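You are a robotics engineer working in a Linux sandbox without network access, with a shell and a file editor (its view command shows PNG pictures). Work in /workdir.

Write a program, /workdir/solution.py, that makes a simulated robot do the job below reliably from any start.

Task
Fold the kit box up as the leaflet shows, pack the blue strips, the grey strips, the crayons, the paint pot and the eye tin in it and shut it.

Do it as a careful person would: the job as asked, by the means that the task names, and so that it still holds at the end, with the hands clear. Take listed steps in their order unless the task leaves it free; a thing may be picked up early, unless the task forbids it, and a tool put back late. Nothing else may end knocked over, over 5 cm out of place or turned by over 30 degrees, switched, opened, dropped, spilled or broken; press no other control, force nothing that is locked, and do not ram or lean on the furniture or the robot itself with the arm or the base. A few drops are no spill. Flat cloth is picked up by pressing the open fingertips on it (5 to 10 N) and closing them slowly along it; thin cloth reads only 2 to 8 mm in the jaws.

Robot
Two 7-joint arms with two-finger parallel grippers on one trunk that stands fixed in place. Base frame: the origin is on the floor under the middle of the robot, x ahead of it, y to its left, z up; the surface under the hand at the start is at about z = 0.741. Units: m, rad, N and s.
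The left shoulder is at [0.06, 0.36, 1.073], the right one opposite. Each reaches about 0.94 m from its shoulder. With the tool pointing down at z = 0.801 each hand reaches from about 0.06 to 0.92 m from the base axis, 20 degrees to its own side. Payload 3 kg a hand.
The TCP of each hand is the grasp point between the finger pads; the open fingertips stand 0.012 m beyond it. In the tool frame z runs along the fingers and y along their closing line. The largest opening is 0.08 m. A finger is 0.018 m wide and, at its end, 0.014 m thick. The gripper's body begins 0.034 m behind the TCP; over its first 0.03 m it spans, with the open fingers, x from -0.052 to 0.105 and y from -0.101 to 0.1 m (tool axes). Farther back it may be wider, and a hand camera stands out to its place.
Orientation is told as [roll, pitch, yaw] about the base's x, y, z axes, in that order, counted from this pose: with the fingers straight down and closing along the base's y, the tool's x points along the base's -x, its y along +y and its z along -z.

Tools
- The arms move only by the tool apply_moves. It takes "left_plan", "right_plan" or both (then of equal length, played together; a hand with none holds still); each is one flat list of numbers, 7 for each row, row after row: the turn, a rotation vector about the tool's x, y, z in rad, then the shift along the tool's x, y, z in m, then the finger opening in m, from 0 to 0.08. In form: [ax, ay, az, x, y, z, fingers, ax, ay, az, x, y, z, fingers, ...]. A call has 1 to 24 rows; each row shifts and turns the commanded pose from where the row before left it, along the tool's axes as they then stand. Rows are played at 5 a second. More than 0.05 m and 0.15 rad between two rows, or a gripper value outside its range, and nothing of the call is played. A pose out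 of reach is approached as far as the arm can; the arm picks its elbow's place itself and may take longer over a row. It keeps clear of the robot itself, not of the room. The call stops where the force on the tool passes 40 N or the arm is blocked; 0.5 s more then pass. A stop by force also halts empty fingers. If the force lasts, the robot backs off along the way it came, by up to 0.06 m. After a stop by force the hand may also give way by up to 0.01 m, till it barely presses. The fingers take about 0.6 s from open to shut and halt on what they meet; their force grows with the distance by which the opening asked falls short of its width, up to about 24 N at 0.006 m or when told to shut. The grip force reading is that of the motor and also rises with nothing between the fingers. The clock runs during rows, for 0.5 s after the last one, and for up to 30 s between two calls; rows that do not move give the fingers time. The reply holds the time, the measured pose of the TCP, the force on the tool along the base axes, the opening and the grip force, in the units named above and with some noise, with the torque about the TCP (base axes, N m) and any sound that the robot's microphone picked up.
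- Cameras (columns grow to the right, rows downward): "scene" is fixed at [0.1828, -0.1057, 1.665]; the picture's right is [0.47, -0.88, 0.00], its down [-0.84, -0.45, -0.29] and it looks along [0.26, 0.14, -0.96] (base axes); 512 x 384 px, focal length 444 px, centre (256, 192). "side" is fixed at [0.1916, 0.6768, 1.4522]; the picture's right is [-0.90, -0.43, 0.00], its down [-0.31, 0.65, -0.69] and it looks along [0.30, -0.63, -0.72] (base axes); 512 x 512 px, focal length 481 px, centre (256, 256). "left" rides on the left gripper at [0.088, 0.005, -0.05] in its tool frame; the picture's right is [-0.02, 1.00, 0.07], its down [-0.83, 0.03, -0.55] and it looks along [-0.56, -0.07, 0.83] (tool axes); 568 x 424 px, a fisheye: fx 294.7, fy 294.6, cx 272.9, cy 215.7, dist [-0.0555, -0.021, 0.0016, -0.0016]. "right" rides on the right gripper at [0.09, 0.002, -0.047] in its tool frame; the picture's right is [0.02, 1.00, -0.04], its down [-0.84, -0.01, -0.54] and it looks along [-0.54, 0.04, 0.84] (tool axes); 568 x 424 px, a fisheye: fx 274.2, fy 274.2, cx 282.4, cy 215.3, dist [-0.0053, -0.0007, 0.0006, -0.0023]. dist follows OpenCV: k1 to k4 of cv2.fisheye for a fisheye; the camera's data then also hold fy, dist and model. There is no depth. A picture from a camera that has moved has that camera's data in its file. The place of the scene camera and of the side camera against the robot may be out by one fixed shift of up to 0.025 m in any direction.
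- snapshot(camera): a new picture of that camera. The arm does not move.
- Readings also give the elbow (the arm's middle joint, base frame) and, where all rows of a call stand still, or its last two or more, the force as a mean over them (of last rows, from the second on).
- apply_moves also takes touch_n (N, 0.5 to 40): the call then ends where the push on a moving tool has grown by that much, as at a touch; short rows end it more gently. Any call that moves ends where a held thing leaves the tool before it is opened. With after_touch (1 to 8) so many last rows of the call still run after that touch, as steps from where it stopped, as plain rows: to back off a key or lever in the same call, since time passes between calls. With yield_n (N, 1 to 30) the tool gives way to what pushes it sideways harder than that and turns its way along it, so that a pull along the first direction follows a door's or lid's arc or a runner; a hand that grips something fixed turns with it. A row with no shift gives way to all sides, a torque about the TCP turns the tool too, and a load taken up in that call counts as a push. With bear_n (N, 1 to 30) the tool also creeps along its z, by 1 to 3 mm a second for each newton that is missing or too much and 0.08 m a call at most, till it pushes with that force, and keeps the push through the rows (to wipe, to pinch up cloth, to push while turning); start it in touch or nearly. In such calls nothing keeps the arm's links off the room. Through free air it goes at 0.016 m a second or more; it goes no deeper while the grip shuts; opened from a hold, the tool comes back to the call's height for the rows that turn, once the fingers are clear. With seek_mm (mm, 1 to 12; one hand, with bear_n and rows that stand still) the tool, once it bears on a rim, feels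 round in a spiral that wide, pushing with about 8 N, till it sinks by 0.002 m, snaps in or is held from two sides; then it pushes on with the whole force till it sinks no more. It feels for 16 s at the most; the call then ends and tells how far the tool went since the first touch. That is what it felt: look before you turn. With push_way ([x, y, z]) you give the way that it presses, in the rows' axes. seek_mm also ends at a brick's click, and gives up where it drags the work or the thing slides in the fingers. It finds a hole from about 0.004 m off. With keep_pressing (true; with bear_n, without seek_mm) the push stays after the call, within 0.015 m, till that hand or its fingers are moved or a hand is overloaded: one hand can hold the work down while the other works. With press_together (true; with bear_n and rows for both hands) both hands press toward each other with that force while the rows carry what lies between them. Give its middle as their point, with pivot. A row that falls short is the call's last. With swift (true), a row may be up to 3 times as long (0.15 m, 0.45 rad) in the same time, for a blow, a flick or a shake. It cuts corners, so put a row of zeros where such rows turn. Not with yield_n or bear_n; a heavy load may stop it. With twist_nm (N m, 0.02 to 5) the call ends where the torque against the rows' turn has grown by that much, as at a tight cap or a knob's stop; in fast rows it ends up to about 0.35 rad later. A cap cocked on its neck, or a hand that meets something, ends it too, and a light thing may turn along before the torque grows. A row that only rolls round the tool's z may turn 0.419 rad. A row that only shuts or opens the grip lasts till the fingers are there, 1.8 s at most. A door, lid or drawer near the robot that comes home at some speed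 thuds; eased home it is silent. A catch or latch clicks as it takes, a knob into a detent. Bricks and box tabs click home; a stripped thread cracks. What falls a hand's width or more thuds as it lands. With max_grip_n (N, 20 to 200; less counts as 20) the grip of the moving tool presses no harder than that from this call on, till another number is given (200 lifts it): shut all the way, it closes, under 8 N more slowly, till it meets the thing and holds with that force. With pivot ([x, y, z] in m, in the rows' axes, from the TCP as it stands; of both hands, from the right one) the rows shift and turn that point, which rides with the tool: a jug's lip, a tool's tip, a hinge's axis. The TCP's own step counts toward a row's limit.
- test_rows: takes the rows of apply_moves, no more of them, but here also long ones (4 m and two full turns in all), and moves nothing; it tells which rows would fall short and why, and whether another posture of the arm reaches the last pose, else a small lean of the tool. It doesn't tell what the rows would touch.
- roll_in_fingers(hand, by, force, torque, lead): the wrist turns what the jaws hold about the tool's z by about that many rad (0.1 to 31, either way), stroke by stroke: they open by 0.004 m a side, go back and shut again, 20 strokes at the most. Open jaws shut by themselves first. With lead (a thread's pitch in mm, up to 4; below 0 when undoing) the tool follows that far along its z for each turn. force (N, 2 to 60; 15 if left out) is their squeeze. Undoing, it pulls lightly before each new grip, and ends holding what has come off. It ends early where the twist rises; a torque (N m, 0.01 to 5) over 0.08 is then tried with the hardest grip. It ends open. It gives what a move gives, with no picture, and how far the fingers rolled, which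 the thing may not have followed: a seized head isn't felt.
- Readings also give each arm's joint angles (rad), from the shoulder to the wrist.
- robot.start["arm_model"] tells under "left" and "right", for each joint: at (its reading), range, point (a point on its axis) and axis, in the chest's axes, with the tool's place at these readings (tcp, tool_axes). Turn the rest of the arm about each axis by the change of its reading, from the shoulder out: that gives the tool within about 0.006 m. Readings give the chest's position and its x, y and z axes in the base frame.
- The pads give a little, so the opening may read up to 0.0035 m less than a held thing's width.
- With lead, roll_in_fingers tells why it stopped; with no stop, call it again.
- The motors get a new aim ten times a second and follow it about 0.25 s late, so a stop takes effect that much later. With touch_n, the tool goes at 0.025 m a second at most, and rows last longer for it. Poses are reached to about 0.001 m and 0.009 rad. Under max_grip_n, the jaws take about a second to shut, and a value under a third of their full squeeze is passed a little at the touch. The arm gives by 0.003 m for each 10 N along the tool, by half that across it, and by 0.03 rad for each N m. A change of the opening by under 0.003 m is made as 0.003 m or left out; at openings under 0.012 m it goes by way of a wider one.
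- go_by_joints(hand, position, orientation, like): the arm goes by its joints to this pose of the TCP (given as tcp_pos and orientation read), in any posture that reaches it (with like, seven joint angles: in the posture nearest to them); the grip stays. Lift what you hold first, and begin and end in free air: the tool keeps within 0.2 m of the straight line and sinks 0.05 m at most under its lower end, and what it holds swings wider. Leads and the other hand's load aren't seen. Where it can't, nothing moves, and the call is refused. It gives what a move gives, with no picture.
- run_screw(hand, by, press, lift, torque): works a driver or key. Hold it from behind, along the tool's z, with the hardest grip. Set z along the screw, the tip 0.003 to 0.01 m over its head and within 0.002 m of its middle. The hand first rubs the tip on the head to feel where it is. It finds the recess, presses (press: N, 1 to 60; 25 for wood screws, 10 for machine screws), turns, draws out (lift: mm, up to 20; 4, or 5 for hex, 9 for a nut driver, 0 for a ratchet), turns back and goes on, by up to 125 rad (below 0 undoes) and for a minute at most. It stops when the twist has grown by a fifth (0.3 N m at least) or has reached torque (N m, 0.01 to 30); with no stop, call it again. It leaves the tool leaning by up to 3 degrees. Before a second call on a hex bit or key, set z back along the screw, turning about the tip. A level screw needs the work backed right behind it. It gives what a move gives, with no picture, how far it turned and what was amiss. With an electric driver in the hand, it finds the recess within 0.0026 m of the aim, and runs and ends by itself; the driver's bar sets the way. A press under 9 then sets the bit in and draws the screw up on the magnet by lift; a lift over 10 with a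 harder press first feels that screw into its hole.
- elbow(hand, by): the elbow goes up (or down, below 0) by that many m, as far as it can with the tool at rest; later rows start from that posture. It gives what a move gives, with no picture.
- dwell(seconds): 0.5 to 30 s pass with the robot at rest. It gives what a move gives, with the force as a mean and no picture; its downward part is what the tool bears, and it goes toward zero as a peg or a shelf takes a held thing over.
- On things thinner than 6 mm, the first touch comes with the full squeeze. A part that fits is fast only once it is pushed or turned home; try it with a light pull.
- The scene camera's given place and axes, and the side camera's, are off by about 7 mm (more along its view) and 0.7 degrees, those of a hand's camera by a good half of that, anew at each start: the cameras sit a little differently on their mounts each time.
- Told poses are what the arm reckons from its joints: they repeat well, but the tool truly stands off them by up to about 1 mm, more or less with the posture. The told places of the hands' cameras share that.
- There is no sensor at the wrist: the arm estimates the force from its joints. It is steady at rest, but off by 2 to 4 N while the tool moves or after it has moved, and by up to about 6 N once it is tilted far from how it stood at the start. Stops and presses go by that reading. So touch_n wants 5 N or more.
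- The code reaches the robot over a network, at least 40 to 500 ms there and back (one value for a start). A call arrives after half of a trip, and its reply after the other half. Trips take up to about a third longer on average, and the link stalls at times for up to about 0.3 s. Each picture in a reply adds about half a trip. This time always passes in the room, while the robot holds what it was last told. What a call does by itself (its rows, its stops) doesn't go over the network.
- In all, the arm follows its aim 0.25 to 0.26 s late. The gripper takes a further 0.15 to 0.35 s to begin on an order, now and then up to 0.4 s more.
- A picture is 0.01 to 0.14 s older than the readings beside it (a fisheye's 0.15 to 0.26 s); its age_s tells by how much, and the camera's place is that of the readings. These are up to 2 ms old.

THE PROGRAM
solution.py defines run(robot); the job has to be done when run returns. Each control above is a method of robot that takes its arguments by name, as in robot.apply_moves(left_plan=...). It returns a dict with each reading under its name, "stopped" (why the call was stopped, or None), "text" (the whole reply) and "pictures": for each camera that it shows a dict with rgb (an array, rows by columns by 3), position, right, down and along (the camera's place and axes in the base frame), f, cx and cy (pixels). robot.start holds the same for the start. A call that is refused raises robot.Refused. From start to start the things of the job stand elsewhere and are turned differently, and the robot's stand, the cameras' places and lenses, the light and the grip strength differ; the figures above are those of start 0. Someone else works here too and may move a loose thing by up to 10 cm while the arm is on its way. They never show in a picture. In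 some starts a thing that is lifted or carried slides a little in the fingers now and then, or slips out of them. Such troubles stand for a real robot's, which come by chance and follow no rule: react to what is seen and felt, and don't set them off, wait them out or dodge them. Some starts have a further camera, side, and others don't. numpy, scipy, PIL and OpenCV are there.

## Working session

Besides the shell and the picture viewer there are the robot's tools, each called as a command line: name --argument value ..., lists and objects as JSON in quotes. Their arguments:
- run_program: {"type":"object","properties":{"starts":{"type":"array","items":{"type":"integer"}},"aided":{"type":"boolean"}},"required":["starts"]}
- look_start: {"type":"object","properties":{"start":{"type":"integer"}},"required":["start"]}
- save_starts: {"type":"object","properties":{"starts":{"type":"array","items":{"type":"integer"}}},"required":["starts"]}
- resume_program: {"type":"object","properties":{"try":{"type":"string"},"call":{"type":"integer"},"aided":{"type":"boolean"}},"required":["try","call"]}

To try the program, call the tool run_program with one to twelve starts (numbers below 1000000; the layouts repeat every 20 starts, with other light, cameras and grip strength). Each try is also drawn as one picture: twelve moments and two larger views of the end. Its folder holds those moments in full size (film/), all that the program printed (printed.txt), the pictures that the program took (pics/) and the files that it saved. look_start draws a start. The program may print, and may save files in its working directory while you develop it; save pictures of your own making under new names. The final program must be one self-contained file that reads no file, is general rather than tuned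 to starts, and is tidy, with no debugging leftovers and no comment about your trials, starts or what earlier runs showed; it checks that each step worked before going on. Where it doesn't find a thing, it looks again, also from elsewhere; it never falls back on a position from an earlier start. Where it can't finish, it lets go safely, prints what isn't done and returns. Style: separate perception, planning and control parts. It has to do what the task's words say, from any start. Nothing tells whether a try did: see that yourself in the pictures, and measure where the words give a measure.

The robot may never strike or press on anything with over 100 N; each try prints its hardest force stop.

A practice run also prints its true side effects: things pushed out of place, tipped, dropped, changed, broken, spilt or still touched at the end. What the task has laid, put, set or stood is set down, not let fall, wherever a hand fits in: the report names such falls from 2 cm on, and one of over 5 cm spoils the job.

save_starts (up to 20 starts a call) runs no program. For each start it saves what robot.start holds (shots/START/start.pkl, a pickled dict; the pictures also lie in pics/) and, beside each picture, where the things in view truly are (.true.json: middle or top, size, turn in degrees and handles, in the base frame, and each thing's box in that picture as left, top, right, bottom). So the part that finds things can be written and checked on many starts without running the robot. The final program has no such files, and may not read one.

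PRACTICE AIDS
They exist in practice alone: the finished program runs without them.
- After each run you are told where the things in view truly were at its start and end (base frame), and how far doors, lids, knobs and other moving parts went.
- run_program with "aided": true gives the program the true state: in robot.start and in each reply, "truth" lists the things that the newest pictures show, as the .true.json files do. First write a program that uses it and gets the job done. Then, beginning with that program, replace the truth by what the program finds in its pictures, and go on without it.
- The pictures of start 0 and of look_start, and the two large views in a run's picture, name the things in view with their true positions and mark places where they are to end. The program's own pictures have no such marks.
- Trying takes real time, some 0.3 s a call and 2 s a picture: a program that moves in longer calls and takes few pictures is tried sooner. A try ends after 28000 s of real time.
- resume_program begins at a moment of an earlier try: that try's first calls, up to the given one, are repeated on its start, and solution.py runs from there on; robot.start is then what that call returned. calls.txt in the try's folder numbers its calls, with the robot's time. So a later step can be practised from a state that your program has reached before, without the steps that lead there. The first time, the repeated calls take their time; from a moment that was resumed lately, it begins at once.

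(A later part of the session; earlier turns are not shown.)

```bash
cd /workdir && cat src/4_planning.py src/5_moves.py
```

```text
# ------------------------------------------------------------------ planning

TIP = vec(0, 0, 12)  # between the fingertips, in the tool's axes
NOSE = vec(-9, 0, 12)  # the fingertips' edge that faces away from the camera
FINGER = 14.0  # a fingertip's thickness
HOVER = 80.0  # fingertips at this height pass over the box's walls


@dataclass(frozen=True)
class Aim:
    """A hand's pose: the tool's `point` is at `place`. No `opening` leaves the jaws as they are."""
    place: np.ndarray
    axes: np.ndarray
    opening: float = None
    point: np.ndarray = field(default_factory=TIP.copy)

    def shifted(self, shift):
        return replace(self, place=np.add(self.place, shift))

    def at_height(self, z):
        return replace(self, place=vec(*self.place[:2], z))

    def opened(self, opening):
        return replace(self, opening=opening)


Room = namedtuple("Room", "clear carried left_near right_far")

TRAY_ROOM = Room(clear=[(-165, 165, -150, 310), (-90, 90, -208, 0), (0, 226, 25, 100)],
                 carried=[(-142, -62, 0), (-100, 130, 0), (-60, 267, 0)],
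                 left_near=[(-8, 110, 0), (0, 205, 0)], right_far=[(125, -125, 0), (70, -40, 0)])
LID_ROOM = Room(clear=[(-90, 90, -120, 345), (0, 214, 195, 270)],
                carried=[(-130, 186, 0), (-90, -76, 0)],
                left_near=[], right_far=[(-140, 186, 0)])
PACK_ROOM = Room(clear=[(-110, 130, -212, 0), (-110, 165, -130, 400)],
                 carried=[(-125, -76, 0), (-125, 76, 0)],
                 left_near=[(-20, 50, 0)], right_far=[(45, 30, 0)])


def best_frame(table, room, shoulders, now):
    """A place for the box that gives both hands the room and the reach which a stage needs."""
    best = np.inf, now
    for yaw in range(-14, 15, 2):
        axes = turn("z", yaw)
        origins = level_grid(380, 560, 60, 330, now.origin[2], 5).reshape(-1, 1, 3)
        cost = 0.3 * yaw ** 2 + 0.002 * ((origins[:, 0] - now.origin) ** 2).sum(1)
        x, y, _ = np.moveaxis((table.obstacles - origins) @ axes, 2, 0)
        for x0, x1, y0, y1 in room.clear:
            depth = np.minimum.reduce([x - x0, x1 - x, y - y0, y1 - y]).max(1, initial=-99)
            cost += 10 * np.maximum(depth, 0) ** 2 + 0.2 * np.maximum(depth + 15, 0) ** 2
        carried, left, right = (origins + np.reshape(points, (-1, 3)) @ axes.T for points in room[1:])
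        cost += 0.5 * (np.maximum(table.overhang(carried), 0) ** 2).sum(1)
        cost += 0.2 * (np.maximum(390 - np.linalg.norm((left - shoulders[LEFT])[..., :2], axis=2), 0) ** 2).sum(1)
        cost += 0.2 * (np.maximum(np.linalg.norm((right - shoulders[RIGHT])[..., :2], axis=2) - 740, 0) ** 2).sum(1)
        if cost.min() < best[0]:
            best = cost.min(), Frame(origins[cost.argmin(), 0], yaw)
    return best[1]


ELBOW_OUT = {LEFT: 42, RIGHT: -30}


def elbow_out_posture(model, hand, tcp, axes):
    """Joint angles for a pose in the chest's axes, with the elbow swung away from the other arm."""
    points, spins = 1000 * np.array(model["point"]), unit(np.array(model["axis"]))

    def misses(joints):
        bent, origin, places = np.eye(3), np.zeros(3), []
        for point, bend in zip(points, Rotation.from_rotvec(spins * (joints - model["at"])[:, None]).as_matrix()):
            places.append(bent @ point + origin)
            bent, origin = bent @ bend, origin + bent @ (point - bend @ point)
        elbow, reach = places[3] - places[0], unit(places[4] - places[0])
        aside = unit(np.cross(UP, reach))
        swivel = np.degrees(np.arctan2(elbow @ aside, elbow @ np.cross(reach, aside)))
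        twist = Rotation.from_matrix(bent @ np.transpose(model["tool_axes"]) @ axes.T).as_rotvec()
        return np.r_[bent @ model["tcp"] * 1000 + origin - tcp, 300 * twist, 0.1 * (swivel - ELBOW_OUT[hand])]

    low, high = np.transpose(model["range"])
    tries = [optimize.least_squares(misses, [0, 0.7, 0.9, 2.1, -0.7, 0.9, wrist], bounds=(low + 0.1, high - 0.1),
                                    max_nfev=60) for wrist in (-2.5, 0.8)]
    return min(tries, key=lambda result: result.cost).x


Flap = namedtuple("Flap", "hand root length yaw lean_aside holder overfold seconds rest")

_ON_LID = Aim((30, 256, 3), attitude(-90, 22, 90), 60)
_BY_LID_CREASE = Aim((-10, 150, 3), attitude(90, 20, -90), 60)
FLAPS = {
    "near side": Flap(RIGHT, (-HALF_X, -62), WALL, 90, 0, Aim((62, 24, 0), attitude(0), 80), 137, 20, (74, 92)),
    "far side": Flap(LEFT, (HALF_X, 62), WALL, -90, 0, Aim((-58, -24, 0), attitude(180), 80), 137, 20, (74, 92)),
    "near wing": Flap(RIGHT, (-LID_HALF, 186), 39, 90, 12, _ON_LID, 160, 3, (86, 100)),
    "far wing": Flap(LEFT, (LID_HALF, 233), 39, -90, 0, _BY_LID_CREASE, 160, 3, (86, 100)),
    "tuck": Flap(LEFT, (30, 267), 38.5, 0, 0, _BY_LID_CREASE, 122, 0, (58, 78)),
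}


class FlapPlan:
    """How a shut finger's outer face takes a flap by its rim and folds it over."""

    def __init__(self, name):
        self.flap, self.out = FLAPS[name], PANELS[name].outward
        self.root = vec(*self.flap.root, 0)
        self.axes = attitude(self.flap.yaw)
        self.point = TIP - FINGER * self.out @ self.axes

    def rim(self, angle):
        """The flap's lower outer edge, from the root."""
        length, half = self.flap.length, CARD / 2
        return (self.out * (length * cos(angle) + half * sin(angle))
                + UP * (half + length * sin(angle) - half * cos(angle)))

    def beside(self, gap, z):
        return Aim(self.root + self.out * (self.flap.length + gap) + z * UP, self.axes, 0, self.point)

    def lifting(self, touching, angles):
        return [touching.shifted(self.rim(angle) - self.rim(angles[0])) for angle in angles]

    def pushing(self, angle):
        lean = np.interp(angle, (40, 80, 135, 170), (0, 22, 22, 0))
        slope = max(angle, 90 - lean)
        below_rim = np.interp(angle, (32, 80), (6, 10)) * (self.out * cos(slope) + UP * sin(slope))
        bearing = np.degrees(np.arctan2(self.out[1], self.out[0]))
        aside = turn("x", np.interp(angle, (50, 110), (0, self.flap.lean_aside)))
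        return Aim(self.root + self.rim(angle) - below_rim, aside @ attitude(self.flap.yaw, lean, bearing),
                   0, self.point)

    def leaving(self, overfold):
        clear = replace(self.pushing(95), axes=self.axes).shifted(18 * self.out)
        return [self.pushing(angle) for angle in np.linspace(overfold, 95, 6)] + [clear, clear.at_height(HOVER)]


Ear = namedtuple("Ear", "hand yaw holder")

ON_BACK_WALL = Aim((-12, 110, 0), attitude(0), 80)
EARS = {
    "far back ear": Ear(LEFT, -90, Aim((0, -110, 0), attitude(180), 80)),
    "near back ear": Ear(RIGHT, 90, _ON_LID),
    "far front ear": Ear(RIGHT, 90, ON_BACK_WALL),
    "near front ear": Ear(RIGHT, 90, ON_BACK_WALL),
}


def ear_plan(name, side_fold, pinch):
    """Aims that sweep an ear inward, pinch it toward its side wall, and leave again."""
    across, along = PANELS[PANELS[name].parent].outward, PANELS[name].outward
    wall = HALF_X + 40 * cos(side_fold) / sin(side_fold)

    def aim(inward, beyond, z, opening):
        return Aim(across * (wall - inward) + along * (73 + beyond) + z * UP, attitude(EARS[name].yaw), opening)

    squeezed = wall - 86 + pinch / 2
    sweep = [aim(*at, 0) for at in ((-26, 52, 23), (-10, 52, 23), (8, 46, 24), (19, 33, 29), (16, 22, 35), (12, 16, 37))]
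    sweep += [aim(12, 16, 37, 50)] * 2 + [aim(12, -5, 37, 50), aim(squeezed, -30, 37, 50)]
    leave = [aim(squeezed, -30, 37, 50)] * 3 + [aim(12, -5, 37, 50), aim(12, 24, 37, 50), aim(12, 24, HOVER, 50)]
    return sweep, [aim(squeezed, -30, 37, pinch)] * 6, leave


class FrontPlan:
    """How the open right hand lifts the front wall by the inner wall's rim, and rolls that over."""
    OPENING = 62
    FIRST, SECOND = (NOSE + vec(0, side * (62 / 2 + FINGER), 0) for side in (1, -1))

    @staticmethod
    def rim(angle):
        return 55 * vec(0, 1 - cos(angle), sin(angle))

    def finger(self, point, place, yaw, roll):
        return Aim(place, turn("y", roll) @ attitude(yaw), self.OPENING, point)

    def before_rim(self, z):
        return self.finger(self.FIRST, (-45, -185, z), 87, -0.4)

    def lifting(self, start):
        """The first finger lifts the rim by friction, so that the second gets under it."""
        angles = [0] * 6 + list(np.cumsum(np.linspace(1, 2.6, 8)))
        aims = [self.finger(self.FIRST, start + self.rim(a), 87, -0.4 + 6.4 * a / angles[-1]) for a in angles]
        aims += [self.finger(self.FIRST, aims[-1].place, yaw, 6) for yaw in (88.5, 90)]
        second = aims[-1].place + aims[-1].axes @ (self.SECOND - self.FIRST)
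        aims += [self.finger(self.SECOND, second, yaw, 6) for yaw in (91.5, 93)]
        return aims + [self.finger(self.SECOND, second + self.rim(a) - self.rim(angles[-1]), 93 + k, 6 - k)
                       for k, a in enumerate((17, 20, 23, 26))]

    def raising(self):
        middle = TIP - vec(0, (self.OPENING + FINGER) / 2, 0)
        return [self.finger(middle, (42, -HALF_Y - out - 9 * abs(sin(yaw)) - 7 * abs(cos(yaw)), z), yaw, 0)
                for out, z, yaw in ((86, 27, 100), (78, 41, 110), (66, 55, 125), (48, 68, 150), (35, 74, 165),
                                    (22, 77, 180), (-5, 77, 180), (-26, 73, 180))]

    @staticmethod
    def astride(x, y, z, opening):
        return Aim((x, y, z), attitude(180, 15), opening)

    def rolling(self):
        return [self.astride(52, *at) for at in ((-75.5, 70, 56), (-66.5, 66, 42), (-62.5, 56, 42), (-62.5, 44, 42),
                                                 (-64.5, 34, 42), (-66.5, 28, 30), (-70.5, 24, 20), (-70.5, 16, 20))]


def on_front_wall(z, opening):
    return Aim((0, -73, z), attitude(180), opening)


def behind_lid(y, z, lean, x=0):
    return Aim((x, y, z), attitude(-90, lean, 90), 66, NOSE)


def tipped(aim, angle):
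    """An aim that moves with the tray as that tips forward over its front edge."""
    edge = vec(0, -78, 0)
    return replace(aim, place=edge + turn("x", angle) @ (aim.place - edge), axes=turn("x", angle) @ aim.axes)


def under_lid(tip, slope, lean, x=0):
    """The left fingertips far out under the lid, which rises at `slope` from the tipped tray."""
    _, y, z = tipped(behind_lid(HALF_Y, CARD / 2, 0), tip).place
    return behind_lid(y + 165 * cos(slope), z + 165 * sin(slope), lean, x)


def on_lid(fold, distance, above=CARD / 2):
    """y and z of a point of the lid, with the back wall upright."""
    return (HALF_Y - distance * sin(fold) + above * cos(fold),
            WALL + CARD / 2 + distance * cos(fold) + above * sin(fold))


def astride_lid(fold, yaw=0, roll=8):
    """The left hand with one finger on the lid and, at yaw 0, the other behind the back wall."""
    return Aim((-22 - 7 * sin(yaw), *on_lid(fold, 66 - 7 * cos(yaw))),
               turn("x", fold - 90) @ turn("z", yaw) @ turn("x", -roll) @ FINGERS_DOWN, 66, TIP - vec(0, 33, 0))


def against_tuck(lid_fold, tuck_fold):
    """The right fingertips on the tuck's outer face."""
    slope, distance = tuck_fold + lid_fold - 90, np.interp(tuck_fold, (55, 108), (31, 26))
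    y, z = on_lid(lid_fold, LID_LENGTH, 0)
    place = (-15, y + 2 - distance * cos(slope) - CARD / 2 * sin(slope), z - distance * sin(slope) + CARD / 2 * cos(slope))
    return Aim(place, attitude(90, 33, -90), 60, NOSE)
```

```bash
cd /workdir && cat src/6_control.py src/7_job.py
```

```text
# ------------------------------------------------------------------- control

class Arms:
    """Moves the hands along aims that are given in `frame`, and takes their pictures."""

    def __init__(self, robot):
        self.robot, self.reply = robot, robot.start
        self.model = robot.start["arm_model"]
        self.chest = 1000 * np.array(robot.start["chest position"])
        self.shoulders = {hand: self.chest + 1000 * np.array(self.model[hand]["point"][0]) for hand in HANDS}
        self.frame = Frame(vec(0, 0, 0))
        self.sent = {hand: self.measured(hand) for hand in HANDS}
        self.opening = {hand: min(self.width(hand), 80) for hand in HANDS}
        self.mounts = {hand: np.zeros(len(MOUNT_DOUBT)) for hand in HANDS}

    def measured(self, hand):
        axes = Rotation.from_euler("xyz", self.reply[f"{hand}_orientation"]).as_matrix() @ FINGERS_DOWN
        return 1000 * np.array(self.reply[f"{hand}_tcp_pos"]), axes

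    def at(self, hand, point=TIP):
        """Where the hand is."""
        tcp, axes = self.measured(hand)
        return Aim(self.frame.from_base(tcp + axes @ point), self.frame.axes.T @ axes, None, point)

    def aim(self, hand, point=TIP):
        """Where the hand has been told to be."""
        tcp, axes = self.sent[hand]
        return Aim(self.frame.from_base(tcp + axes @ point), self.frame.axes.T @ axes, None, point)

    def force(self, hand):
        return self.reply[f"{hand}_force"] @ self.frame.axes

    def width(self, hand):
        return 1000 * self.reply[f"{hand}_grip_width"]

    def in_base(self, aim):
        axes = self.frame.axes @ aim.axes
        return self.frame.to_base(aim.place) - axes @ aim.point, axes

    def play(self, ways, step=30.0, **options):
        """Play equally long lists of aims, one for each hand; return why that stopped early, if it did."""
        rows = {hand: [] for hand in ways}
        for aims in zip(*ways.values()):
            legs = {}
            for hand, aim in zip(ways, aims):
                (tcp, axes), goal = self.sent[hand], self.in_base(aim)
                legs[hand] = axes, Rotation.from_matrix(axes.T @ goal[1]).as_rotvec(), goal[0] - tcp
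                self.sent[hand] = goal
                if aim.opening is not None:
                    self.opening[hand] = np.clip(aim.opening, 0, 80)
            count = 1 + int(max(max(np.linalg.norm(twist) / 0.123, np.linalg.norm(shift) / (step + 1e-3))
                                for _, twist, shift in legs.values()))
            for hand, (axes, twist, shift) in legs.items():
                for k in range(count):
                    stride = shift / count @ axes @ Rotation.from_rotvec(twist * k / count).as_matrix()
                    rows[hand].append([*twist / count, *stride / 1000, self.opening[hand] / 1000])
        for first in range(0, len(rows[hand]), 24):
            plans = {f"{hand}_plan": np.ravel(rows[hand][first:first + 24]).tolist() for hand in ways}
            self.reply = self.robot.apply_moves(**plans, **options)
            if self.reply["stopped"]:
                break
        if self.reply["stopped"] or "bear_n" in options:
            self.sent.update({hand: self.measured(hand) for hand in ways})
        return self.reply["stopped"]

    def miss(self, hand):
        return np.linalg.norm(self.at(hand).place - self.aim(hand).place)

    def move_both(self, ways, step=30.0, slack=4.0):
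        """Follow the aims against little resistance, and make sure of arriving."""
        for _ in range(3):
            stopped = self.play(ways, step)
            if stopped and "left the tool" not in stopped:
                raise Trouble(stopped)
            misses = {hand: self.miss(hand) for hand in ways}
            for hand in ways:
                if np.linalg.norm(self.force(hand)) < 9:
                    self.sent[hand] = blend(self.sent[hand], self.measured(hand), 1 if misses[hand] > 1.5 else 0.4)
            if max(misses.values()) < slack and not stopped:
                return
            ways = {hand: aims[-1:] for hand, aims in ways.items()}
        raise Trouble("a hand did not get to where it was sent")

    def move(self, hand, *aims, **options):
        self.move_both({hand: aims}, **options)

    def push(self, hand, aim, step=4.0):
        """Go to an aim against card that may hold the hand short of it."""
        for _ in range(3):
            stopped = self.play({hand: [aim]}, step)
            if not stopped:
                return
            if "left the tool" not in stopped:
                raise Trouble(stopped)

    def shift(self, hand, shift, **options):
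        self.move(hand, self.aim(hand).shifted(shift), **options)

    def swing(self, hand, aim):
        """Go through free air by the joints, ending with the elbow out."""
        tcp, axes = self.in_base(aim)
        like = elbow_out_posture(self.model[hand], hand, tcp - self.chest, axes)
        try:
            self.reply = self.robot.go_by_joints(
                hand=hand, position=(tcp / 1000).tolist(), like=like.tolist(),
                orientation=Rotation.from_matrix(axes @ FINGERS_DOWN).as_euler("xyz").tolist())
            self.sent[hand] = self.measured(hand)
        except self.robot.Refused:
            self.move(hand, aim)

    def touch(self, hand, shift, step=1.0, force=5):
        """Feel the way along `shift`; tell whether the hand met something."""
        return bool(self.play({hand: [self.aim(hand).shifted(shift)]}, step, touch_n=force))

    def press(self, hand, aims, way, force, **options):
        """Follow the aims while pushing along `way` with that force."""
        return self.play({hand: aims}, bear_n=force, push_way=(way @ aims[0].axes).tolist(), **options)

    def wait(self, seconds):
        self.reply = self.robot.dwell(seconds=seconds)

    def views(self, *cameras):
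        self.wait(0.5)
        solids = {hand: hand_solids(*self.measured(hand), self.width(hand)) for hand in HANDS}
        return [View(camera, self.robot.snapshot(camera=camera)["pictures"][camera],
                     solids[camera][:-2] + solids[other_hand(camera)], self.mounts[camera]) for camera in cameras]


def other_hand(hand):
    return LEFT if hand == RIGHT else RIGHT


def blend(pose, other, share):
    twist = Rotation.from_matrix(pose[1].T @ other[1]).as_rotvec()
    return pose[0] + share * (other[0] - pose[0]), pose[1] @ Rotation.from_rotvec(share * twist).as_matrix()


class Job:
    def __init__(self, robot):
        self.arms = Arms(robot)
        self.box = self.table = self.holder = self.waits = None

    def adopt(self, box):
        self.box, self.arms.frame = box, box.frame

    def survey(self):
        """Find the blank and the free part of the table, and correct the cameras' mounts on the blank."""
        arms = self.arms
        arms.frame = Frame(vec(0, 0, 741))
        for hand, y in zip(HANDS, (230, -130)):
            arms.swing(hand, Aim((440, y, 300), attitude(0, 18)))
        overview = arms.views(*HANDS)
        box = search_box(overview, Box(Frame(vec(510, 190, 741), 0)), 200, 60, 10)
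        self.adopt(fit_box(overview, box, height=True, mounts=True, reaches=(12, 8, 5, 3, 2)).box)
        self.feel_table()
        views = []
        arms.frame = Frame(self.box.frame.origin)
        for poses in (((-20, 190, 130, 0), (-30, -130, 150, 0)), ((0, 170, 170, 90), (10, -150, 110, 180)), ((0, 230, 120, -90), (0, -110, 120, 90))):
            for hand, (x, y, z, yaw) in zip(HANDS, poses):
                arms.swing(hand, Aim((x, y, z), attitude(yaw)))
            views += arms.views(*HANDS)
        fit = fit_box(overview + views, self.box, mounts=True, reaches=(12, 8, 5, 3, 2, 2))
        for view in overview + views: fit_box([view], fit.box)
        self.adopt(fit.box)
        self.table = Table(overview, self.box)

    def on_blank(self):
        yaw = self.box.frame.yaw
        return {LEFT: Aim((np.clip(1.5 * yaw, 0, 50), 205, 0), attitude(-yaw), 30),
                RIGHT: Aim((0, -85, 0), attitude(-yaw), 30)}

    def rise(self):
        arms = self.arms
        arms.move_both({hand: [arms.aim(hand).shifted(30 * UP), arms.aim(hand).shifted((-40, 0, 150)).opened(80)] for hand in HANDS})

    def drag(self, goal):
        arms, now = self.arms, self.box.frame
        arms.move_both({hand: [aim.at_height(HOVER), aim.at_height(7)] for hand, aim in self.on_blank().items()})
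        for hand in HANDS:
            if not arms.touch(hand, -12 * UP, 0.8, 6):
                raise Trouble("no card under the hand")
        shift, yaw = now.from_base(goal.origin) / 0.82, (goal.yaw - now.yaw) / 0.82
        starts = {hand: arms.at(hand) for hand in HANDS}
        length = max(np.linalg.norm(shift + turn("z", yaw) @ start.place - start.place) for start in starts.values())
        ramp = np.cumsum(np.minimum(np.arange(1, 25), 6))
        arms.play({hand: [Aim(shift * k + turn("z", yaw * k) @ start.place, turn("z", yaw * k) @ start.axes)
                          for k in ramp / ramp[-1] * min(1, 80 / length)] for hand, start in starts.items()}, bear_n=7)
        left, right = (arms.at(hand).place for hand in HANDS)
        before, after = starts[LEFT].place - starts[RIGHT].place, left - right
        yaw = np.degrees(np.arctan2(np.cross(before, after)[2], before @ after))
        shift = (right - turn("z", yaw) @ starts[RIGHT].place) * (1, 1, 0)
        self.adopt(self.box.moved(0.82 * now.axes @ shift, 0.82 * yaw))
        self.rise()

    def look(self, creases=(), span=15, unsure={}):
        views = self.arms.views(*HANDS)
        box = search_box(views, self.box, span, span / 3, 5)
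        if unsure:
            box = fit_box(views, box, reaches=(8, 4)).box
        for name, angles in unsure.items():
            box = judge_fold(views, box, name, angles)
        fit = fit_box(views, box, creases, reaches=(8, 5, 3, 2))
        self.adopt(fit.box)
        return views

    def feel_table(self):
        arms = self.arms
        arms.move_both({hand: [aim.at_height(HOVER), aim.at_height(22)] for hand, aim in self.on_blank().items()})
        for hand in HANDS:
            if not arms.touch(hand, -40 * UP, 0.85, 6):
                raise Trouble("no card under the hand")
        self.adopt(self.box.moved((np.mean([arms.at(hand).place[2] for hand in HANDS]) - CARD) * UP))
        self.rise()

    def place_blank(self):
        goal = best_frame(self.table, TRAY_ROOM, self.arms.shoulders, self.box.frame)
        for _ in range(8):
            if np.linalg.norm(goal.origin - self.box.frame.origin) < 6 and abs(goal.yaw - self.box.frame.yaw) < 2:
                break
            self.drag(goal)
            self.look(span=40)

    def take_places(self, aims):
        """Bring each hand, from its own end of the box, to where it waits beside its aim."""
        arms, waits, retreats = self.arms, {}, {}
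        self.release()
        for hand, side in zip(HANDS, (1, -1)):
            now, (x, y, _) = arms.aim(hand), aims[hand].place
            waits[hand] = Aim((x / 2, y + 110 * side, 125), aims[hand].axes)
            back = side * max(side * (waits[hand].place[1] - now.place[1]), 0)
            retreats[hand] = [now.at_height(125), now.at_height(125).shifted((0, back, 0)).opened(80)]
        arms.move_both(retreats)
        for hand in HANDS:
            arms.swing(hand, waits[hand])
        self.waits = waits

    def hold(self, hand, aim):
        arms = self.arms
        arms.move(hand, aim.shifted(HOVER * UP), aim.shifted(8 * UP))
        if not arms.touch(hand, -11 * UP, 0.8, 6):
            raise Trouble("no card under the hand")
        self.holder = hand
        arms.press(hand, [arms.aim(hand)] * 6, -UP, 29, keep_pressing=True)

    def release(self):
        if self.holder:
            self.arms.shift(self.holder, 30 * UP, step=8)
            self.holder = None

    def step_back(self, hand):
        arms = self.arms
        arms.move(hand, arms.aim(hand).at_height(HOVER + 10), self.waits[hand].opened(80))

    def lift_flap(self, plan):
        arms, hand, out = self.arms, plan.flap.hand, plan.out
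        arms.move(hand, plan.beside(6, HOVER), plan.beside(6, 8))
        arms.move(hand, plan.beside(6, 1.4), step=2)
        if not arms.touch(hand, -16 * out):
            raise Trouble("no rim")
        arms.shift(hand, out)
        arms.touch(hand, -4.4 * UP, 0.4)
        low = arms.at(hand, plan.point)
        arms.press(hand, plan.lifting(low, [0] * 6 + [2, 6, 12, 19, 26, 33]), -out, 12)
        arms.move(hand, low.shifted(8 * out + 18 * UP), low.shifted(8 * out + 4 * UP), step=5)
        arms.move(hand, low.shifted(3 * out + UP), step=2)
        arms.touch(hand, -14 * out)
        touching = arms.at(hand, plan.point)
        arms.press(hand, plan.lifting(touching, [10] * 4 + [12, 16, 21, 26, 31, 36]), -out, 12)
        plan.root = vec(*(touching.place - plan.rim(10))[:2], low.place[2])
        offset = arms.at(hand, plan.point).place - plan.pushing(36).place
        arms.move(hand, *(plan.pushing(a).shifted(offset * np.interp(a, (45, 90), (1, 0))) for a in np.linspace(40, 100, 10)))

    def fold_flap(self, name):
        arms, plan = self.arms, FlapPlan(name)
        flap, hand = plan.flap, plan.flap.hand
        self.take_places({hand: plan.beside(0, 0), other_hand(hand): flap.holder})
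        self.look()
        self.hold(other_hand(hand), flap.holder)
        self.lift_flap(plan)
        arms.move(hand, *(plan.pushing(a) for a in np.linspace(105, flap.overfold, 12)))
        if flap.seconds:
            arms.wait(flap.seconds)
        arms.move(hand, *plan.leaving(flap.overfold))
        self.step_back(hand)
        self.adopt(self.box.folded({name: np.mean(flap.rest)}))
        self.look([name], unsure={name: range(0, 125, 6)})
        if self.box.fold(name) < flap.rest[0] - 10:
            raise Trouble(f"the {name} is not up")

    def fold_ear(self, name):
        arms, ear, side = self.arms, EARS[name], PANELS[name].parent
        self.take_places({ear.hand: ear_plan(name, 80, 16)[0][0], other_hand(ear.hand): ear.holder})
        self.hold(other_hand(ear.hand), ear.holder)
        self.look([side])
        sweep, pinch, leave = ear_plan(name, self.box.fold(side), 16)
        arms.move(ear.hand, sweep[0].at_height(HOVER), sweep[0])
        arms.move(ear.hand, *sweep, step=7)
        arms.move(ear.hand, *pinch)
        arms.move(ear.hand, *leave, step=15)
        self.step_back(ear.hand)
        self.adopt(self.box.folded({name: 88}))
        self.look([side], unsure={name: (0, 15, 30, 45, 88)})

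    def fold_front(self):
        arms, plan, inward = self.arms, FrontPlan(), vec(0, 1, 0)
        self.take_places({RIGHT: Aim((0, -60, 0), attitude(90)), LEFT: ON_BACK_WALL})
        self.hold(LEFT, ON_BACK_WALL)
        self.look()
        arms.move(RIGHT, plan.before_rim(HOVER), plan.before_rim(8))
        arms.move(RIGHT, plan.before_rim(1.4), step=2)
        if not arms.touch(RIGHT, 16 * inward):
            raise Trouble("no rim")
        arms.shift(RIGHT, -inward)
        arms.touch(RIGHT, -4.4 * UP, 0.4)
        arms.press(RIGHT, plan.lifting(arms.at(RIGHT, plan.FIRST).place), inward, 12)
        raising = plan.raising()
        for aims in (raising[:2], raising[2:4], raising[4:]):
            arms.move(RIGHT, *aims, step=5)
        arms.views(*HANDS)
        for aim in plan.rolling():
            arms.push(RIGHT, aim)

    def latch(self):
        arms, plan = self.arms, FrontPlan()
        arms.push(RIGHT, plan.astride(40, -73, 15, 14))
        arms.push(RIGHT, plan.astride(40, -73, 13, 9))
        for _ in range(3):
            now = arms.at(RIGHT)
            arms.press(RIGHT, [now.opened(6)] * 10 + [now.opened(12)] * 14, -UP, 30)
            if "click" in arms.reply["text"]:
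                break
        arms.move(RIGHT, plan.astride(40, -73, 20, 30), plan.astride(40, -73, HOVER, 30), step=8)
        self.adopt(self.box.folded(dict.fromkeys(("front wall", "wall top", "inner wall", "near side", "far side", "near front ear", "far front ear"), 90)))

    def grip_tray(self):
        self.take_places({RIGHT: on_front_wall(0, 40), LEFT: Aim((0, 260, 0), attitude(-90))})
        self.look(["front wall"], unsure={"front wall": range(0, 91, 10)})
        self.arms.move(RIGHT, on_front_wall(HOVER, 40), on_front_wall(20, 40))
        self.arms.move(RIGHT, on_front_wall(20, 7))

    def carry_tray(self, room):
        goal = best_frame(self.table, room, self.arms.shoulders, self.box.frame)
        self.adopt(replace(self.box, frame=goal))
        self.arms.move(RIGHT, on_front_wall(20.5, 7), step=8)

    def let_go_of_tray(self):
        self.arms.move(RIGHT, on_front_wall(19.5, None))
        self.arms.move(RIGHT, on_front_wall(19.5, 40))
        self.arms.move(RIGHT, on_front_wall(HOVER, 40))

    def bring_lid_near(self):
        self.grip_tray()
        self.carry_tray(LID_ROOM)
        self.let_go_of_tray()

    def raise_back_wall(self):
        arms = self.arms
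        self.grip_tray()
        self.carry_tray(PACK_ROOM)
        arms.move(LEFT, behind_lid(320, 120, 65))
        gripping = on_front_wall(20, 6)
        arms.move(RIGHT, *(tipped(gripping, tip) for tip in np.linspace(2, 30, 12)))
        arms.move(LEFT, under_lid(30, 15, 65), step=15)
        shares = np.linspace(0, 1, 13)
        arms.move_both({RIGHT: [tipped(gripping, 30 - 30 * k) for k in shares],
                        LEFT: [under_lid(30 - 30 * k, 18 + 37 * k, 65 - 10 * k) for k in shares]})
        arms.move(LEFT, under_lid(0, 62, 55), under_lid(0, 72, 55), behind_lid(112, 120, 55), behind_lid(100, 90, 52),
                  behind_lid(88, 68, 45), behind_lid(76, 60, 40), step=8)
        arms.wait(15)
        arms.move(LEFT, behind_lid(100, 90, 52), behind_lid(127, 158, 55), *(under_lid(0, a, 58) for a in (60, 48, 36)),
                  behind_lid(280, 110, 55), step=15)
        self.let_go_of_tray()
        self.adopt(self.box.folded({"back wall": 40}))
        arms.swing(RIGHT, Aim((0, -130, 150), attitude(90)))
        self.look(["back wall", "lid"], unsure={"back wall": range(0, 91, 4)})

    def pack(self):
        pass

    def shut(self):
        arms = self.arms
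        backstop = Aim((0, -78.5, 41), attitude(90, 40, -90), 70, NOSE)
        arms.move(RIGHT, backstop.shifted((0, -12, 70)), backstop.shifted((0, -12, 0)), backstop)
        arms.move(LEFT, behind_lid(280, 80, 55, 18), under_lid(0, 26, 55, 18))
        closing = [behind_lid(*on_lid(fold, distance), np.interp(fold, (10, 45, 70), (48, 40, 20)), 18)
                   for fold, distance in ((8, 35), (16, 36), (25, 37), (33, 39), (40, 42), (46, 46), (52, 52), (58, 60), (64, 68), (70, 75))]
        arms.move(LEFT, *(under_lid(0, a, 55, 18) for a in (36, 48, 60, 72)), behind_lid(112, 120, 55, 18),
                  behind_lid(98, 88, 52, 18), closing[0], step=12)
        arms.move(LEFT, *closing[1:], step=4)
        arms.move(LEFT, *(astride_lid(70, yaw, -7) for yaw in np.linspace(-90, 0, 14)), astride_lid(70))
        arms.move(RIGHT, backstop.shifted((-15, -36, 9)), against_tuck(70, 35).shifted((0, -18, 15)), against_tuck(70, 35))
        arms.move(RIGHT, *(against_tuck(70, fold) for fold in (50, 60, 70, 80, 90, 100, 108)))
        tucked = against_tuck(72.5, 108)
        arms.move_both({RIGHT: [tucked], LEFT: [astride_lid(72.5)]})
        arms.move(LEFT, astride_lid(77.5), step=2)
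        arms.move_both({RIGHT: [tucked.shifted((0, -8, 0))], LEFT: [astride_lid(80)]}, step=3)
        arms.move_both({RIGHT: [tucked.shifted((0, -40, 10))], LEFT: [astride_lid(85)]}, step=10)
        arms.move(LEFT, astride_lid(88.5), step=2)
        arms.wait(20)
        arms.shift(LEFT, (0, 4, 60), step=3)
        self.adopt(self.box.folded({"back wall": 89, "lid": 91, "tuck": 90}))
        self.take_places({LEFT: Aim((0, 50, 0), attitude(-90)), RIGHT: Aim((0, -30, 0), attitude(90))})
        self.look(["back wall", "lid"])

    def steps(self):
        def call(name, f, *a):
            def g(): f(*a)
            g.__name__ = name.replace(" ", "_")
            return g
        return [self.survey, self.place_blank, *(call(n, self.fold_flap, n) for n in ("near side", "far side")),
                *(call(n, self.fold_ear, n) for n in EARS), self.fold_front, self.latch, self.bring_lid_near,
                *(call(n, self.fold_flap, n) for n in ("near wing", "far wing", "tuck")), self.raise_back_wall, self.pack, self.shut]


def run(robot):
    job = Job(robot)
    for step in job.steps():
        step()
```

```bash
cd /workdir && cat mk lg dev/hooks.py dev/prog.py
```

```text
#!/usr/bin/env python3
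"""mk [until=NAME] [RUN STEP] | mk final"""
import sys,glob,base64,zlib,pickle
a=sys.argv[1:]; src=''.join(open(f).read() for f in sorted(glob.glob('/workdir/src/[0-9]_*.py')))
if a!=['final']:
    until=[x[6:] for x in a if x.startswith('until=')]; a=[x for x in a if '=' not in x]; state=None
    if a:
        d=sorted(glob.glob('/workdir/runs/'+a[0]+'*'))[-1]; b=open(f'{d}/state{int(a[1]):02d}.pkl','rb').read()
        st=pickle.loads(b); state=base64.b64encode(zlib.compress(b)).decode(); print('resume',d.split('/')[-1],'call',st['n'],st['name'])
    src+=open('/workdir/dev/hooks.py').read()+f'STATE = {state!r}\nUNTIL = {(until or [None])[0]!r}\n'
    for x in sys.argv[1:]:
        if x.startswith('with='): src+=open('/workdir/dev/'+x[5:]+'.py').read()
compile(src,'s','exec'); open('/workdir/solution.py','w').write(src)
#!/bin/bash
# lg RUNGLOB|-N [grep pattern]
if [[ $1 == -* ]]; then ds=$(ls -d /workdir/runs/* | sort | tail $1); else ds=$(ls -d /workdir/runs/$1*); fi
for d in $ds; do basename $d; grep -E "${2:-.}" $d/log.txt; done


# ================= DEV HOOKS =================
import pickle, base64, zlib, sys, traceback, time
np.set_printoptions(suppress=True, linewidth=200, precision=1)
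LOG = open('log.txt', 'w', buffering=1); JL = open('joints.txt', 'w', buffering=1)
def log(*a): print(*a, file=LOG)
TN = {'left side': 'near side', 'right side': 'far side', 'left front ear': 'near front ear', 'right front ear': 'far front ear', 'left back ear': 'near back ear',
      'right back ear': 'far back ear', 'left lid wing': 'near wing', 'right lid wing': 'far wing', 'lid flap': 'tuck'}
def short(n): return {'front wall': 'FW', 'back wall': 'BW', 'inner wall': 'IW', 'wall top': 'WT'}.get(n) or ''.join(w[0] for w in n.split())
class Dev: n = 0; job = None; true = {}; shown = {}; things = {}; seen = {}; nview = 0; bx = None
def true_frame():
    t = Dev.things.get('kit box')
    if t: return Frame(np.array(t['centre']) * 1000 - (0, 0, 1.5), t['yaw'])
def callers():
    f = sys._getframe(2); out = []
    while f and f.f_code.co_name != 'run':
        if f.f_code.co_name not in ('play', 'move_both', 'move', 'call', 'wrapped', '<listcomp>', '<lambda>', 'attempt'): out.append(f.f_code.co_name)
        f = f.f_back
    return '<'.join(out[:2])
class Proxy:
    def __init__(s, r): s.r = r; s.start = r.start; s.Refused = r.Refused; s.note(r.start)
    def note(s, rep):
        for t in rep.get('truth') or []:
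            Dev.things[t['name']] = t; Dev.seen[t['name']] = Dev.n
            if 'now' in t: Dev.true[TN.get(t['name'][8:], t['name'][8:])] = t['now']
    def __getattr__(s, name):
        def call(**kw):
            try: rep = getattr(s.r, name)(**kw)
            except s.Refused as e: log('REFUSED', name, callers(), str(e)[:200]); raise
            Dev.n += 1; s.note(rep); F = Dev.job.arms.frame
            out = [f'#{Dev.n} {callers()}']
            hs = [h for h in HANDS if h + '_plan' in kw or kw.get('hand') == h]
            for h in hs:
                R = Rotation.from_euler('xyz', rep[h + '_orientation']).as_matrix() @ FINGERS_DOWN
                out.append(f"{h[0]}{F.from_base(np.array(rep[h + '_tcp_pos']) * 1000 + R @ TIP).round(1).tolist()} F{(rep[h + '_force'] @ F.axes).round().astype(int).tolist()} g{rep[h + '_grip_width'] * 1000:.1f}".replace(', ', ','))
            a = {k: v for k, v in Dev.true.items() if abs(v - Dev.shown.get(k, 0)) > 1.5}; Dev.shown.update(a)
            if a: out.append(' '.join(f'{short(k)}={v:.0f}' for k, v in sorted(a.items())))
            T = true_frame()
            if T and (Dev.bx is None or np.linalg.norm(T.origin - Dev.bx.origin) > 1.6 or abs(T.yaw - Dev.bx.yaw) > 1.5):
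                Dev.bx = T; out.append(f'box{F.from_base(T.origin).round().astype(int).tolist()} y{T.yaw - F.yaw:.0f}')
            if rep.get('stopped'): out.append(('STOP ' + str(rep['stopped']).split('; the commanded')[0].split(' (the readings')[0].split(': ', 1)[-1]).replace('STOP the force on the tool changed by as much as was asked', 'touch'))
            for ln in rep.get('text', '').split('\n'):
                if 'heard' in ln: out.append('SND ' + ln)
            if len(out) > 1: log(' | '.join(out))
            if 'left_joint angles' in rep: JL.write(repr([str(Dev.n), rep['left_joint angles'], rep['right_joint angles'], rep.get('stopped')]) + '\n')
            return rep
        return call
def plain(b): return (b.frame.origin, b.frame.yaw, dict(b.folds)) if b else None
_views = Arms.views
def views(s, *c):
    vs = _views(s, *c); T = true_frame()
    pickle.dump(dict(n=Dev.n, who=callers(), views=[(v.camera, dict(v.picture, rgb=cv2.imencode('.png', np.asarray(v.picture['rgb'], np.uint8))[1]), v.hands, v.mount.copy()) for v in vs],
                     box=plain(Dev.job.box), true=T and (T.origin, T.yaw, dict(Dev.true)), things=dict(Dev.things)), open(f'look{Dev.n:03d}.pkl', 'wb'))
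    return vs
Arms.views = views
_fit = fit_box
def fit_box(views, box, creases=(), **kw):
    f = _fit(views, box, creases, **kw); T = true_frame(); F = f.box.frame
    log(f'  FIT#{Dev.n} {F.origin} y{F.yaw:.1f} n{f.agreeing} {f.share:.2f}', f'err{F.from_base(T.origin)} {T.yaw - F.yaw:.1f}' if T else '',
        ' '.join(f'{short(k)}={f.box.fold(k):.0f}~{f.doubt[k]:.1f}' + (f'({Dev.true[k]:.0f})' if k in Dev.true else '') for k in creases),
        *([v.mount for v in views[:2]] if kw.get('mounts') else []))
    return f
_best = best_frame
def best_frame(table, *a):
    f = _best(table, *a); log('  GOAL', f.origin, f.yaw, 'edge', round(table.edge), round(table.slope, 2)); return f
_print = print
def print(*a, **k):
    if 'file' in k: _print(*a, **k)
    else: _print('  SAY', *a, file=LOG)
def freeze(o):
    if isinstance(o, (Frame, Box, Table, Aim)) or type(o).__name__ in ('Thing', 'Board'): return ('@', type(o).__name__, freeze(vars(o)))
    if isinstance(o, dict): return {k: freeze(v) for k, v in o.items()}
    return o
def thaw(o):
    if isinstance(o, tuple) and len(o) == 3 and isinstance(o[0], str) and o[0] == '@':
        x = object.__new__(globals()[o[1]]); x.__dict__.update(thaw(o[2])); return x
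    if isinstance(o, dict): return {k: thaw(v) for k, v in o.items()}
    return o
def run(robot):
    first = 0
    if STATE:
        st = pickle.loads(zlib.decompress(base64.b64decode(STATE))); Dev.n = st['n']
        robot.start.setdefault('arm_model', st['arms']['model']); robot.start.setdefault('chest position', st['arms']['chest'] / 1000)
        for k, v in st['arms']['reply'].items(): robot.start.setdefault(k, v)
    job = Dev.job = Job(Proxy(robot))
    steps = job.steps(); names = [getattr(s, '__name__', None) or s[0] for s in steps]
    if STATE:
        vars(job).update(thaw(st['job'])); vars(job.arms).update(thaw(st['arms'])); first = names.index(st['name'])
    for i, step in list(enumerate(steps))[first:]:
        if names[i] == UNTIL: break
        a = {k: v for k, v in vars(job.arms).items() if k != 'robot'}; a['reply'] = {k: v for k, v in a['reply'].items() if k not in ('pictures', 'truth')}
        pickle.dump(dict(n=Dev.n, name=names[i], job=freeze({k: v for k, v in vars(job).items() if k != 'arms'}), arms=freeze(a)), open(f'state{i:02d}.pkl', 'wb'))
        log(f'== {i} {names[i]} call {Dev.n} t={job.arms.reply.get("t")}')
        try: (step if callable(step) else lambda: job.attempt(*step))()
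        except Trouble as e: log('FAILED', e); _print('FAILED', names[i], e); break
        except Exception: log(traceback.format_exc()); _print('CRASH', names[i]); break
    log('== end', Dev.n, job.arms.reply.get('t'), {short(k): round(v) for k, v in Dev.true.items() if abs(v) > 2})
import glob,sys,types
src=''.join(open(f).read() for f in sorted(glob.glob('/workdir/src/[0-9]_*.py')))
exec(compile(src,'/tmp/prog_all.py','exec')); open('/tmp/prog_all.py','w').write(src)
np.set_printoptions(suppress=True,linewidth=200,precision=2)
import pickle
def load_look(path,mounts=None):
    d=pickle.load(open(path,'rb'))
    d['V']=[View(c,dict(p,rgb=cv2.imdecode(p['rgb'],1)),h,m if mounts is None else mounts[c]) for c,p,h,m in d['views']]
    for k in ('box','true'):
        if d[k]: d[k]=Box(Frame(d[k][0],d[k][1]),d[k][2])
    return d
def rundir(r): return sorted(glob.glob('/workdir/runs/'+r+('' if 'start' in r else '*')))[-1]
def looks(r): return sorted(glob.glob(rundir(r)+'/look*.pkl'))
def draw(v,box,reach=3,gain=0,scale=1):
    im=cv2.resize(np.ascontiguousarray(v.rgb[...,::-1]).astype(np.uint8),None,fx=scale,fy=scale,interpolation=cv2.INTER_CUBIC); P,N,_=silhouette(v,box)
    if len(P):
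        o,c,_=edge_offsets(v,P,N,reach); a=(np.stack(v.project(P),1)+.5)*scale; b=(np.stack(v.project(P+N*o[:,None]*gain),1)+.5)*scale
        for p,q,oo,cc in zip(a,b,o,c):
            col=(255,0,0) if cc<.3 else (0,255,0) if abs(oo)<1 else (0,0,255)
            cv2.circle(im,tuple(p.astype(int).tolist()),1,col,-1)
            if gain and cc>.3: cv2.line(im,tuple(p.astype(int).tolist()),tuple(q.astype(int).tolist()),col)
    return im
def mont(ims,k=3,path='/tmp/a.png'):
    h=max(i.shape[0] for i in ims); w=max(i.shape[1] for i in ims); ims=[cv2.copyMakeBorder(i,0,h-i.shape[0],0,w-i.shape[1],0) for i in ims]
    k=min(k,len(ims)); ims+=[ims[0]*0]*(-len(ims)%k); cv2.imwrite(path,np.vstack([np.hstack(ims[i:i+k]) for i in range(0,len(ims),k)]))
```

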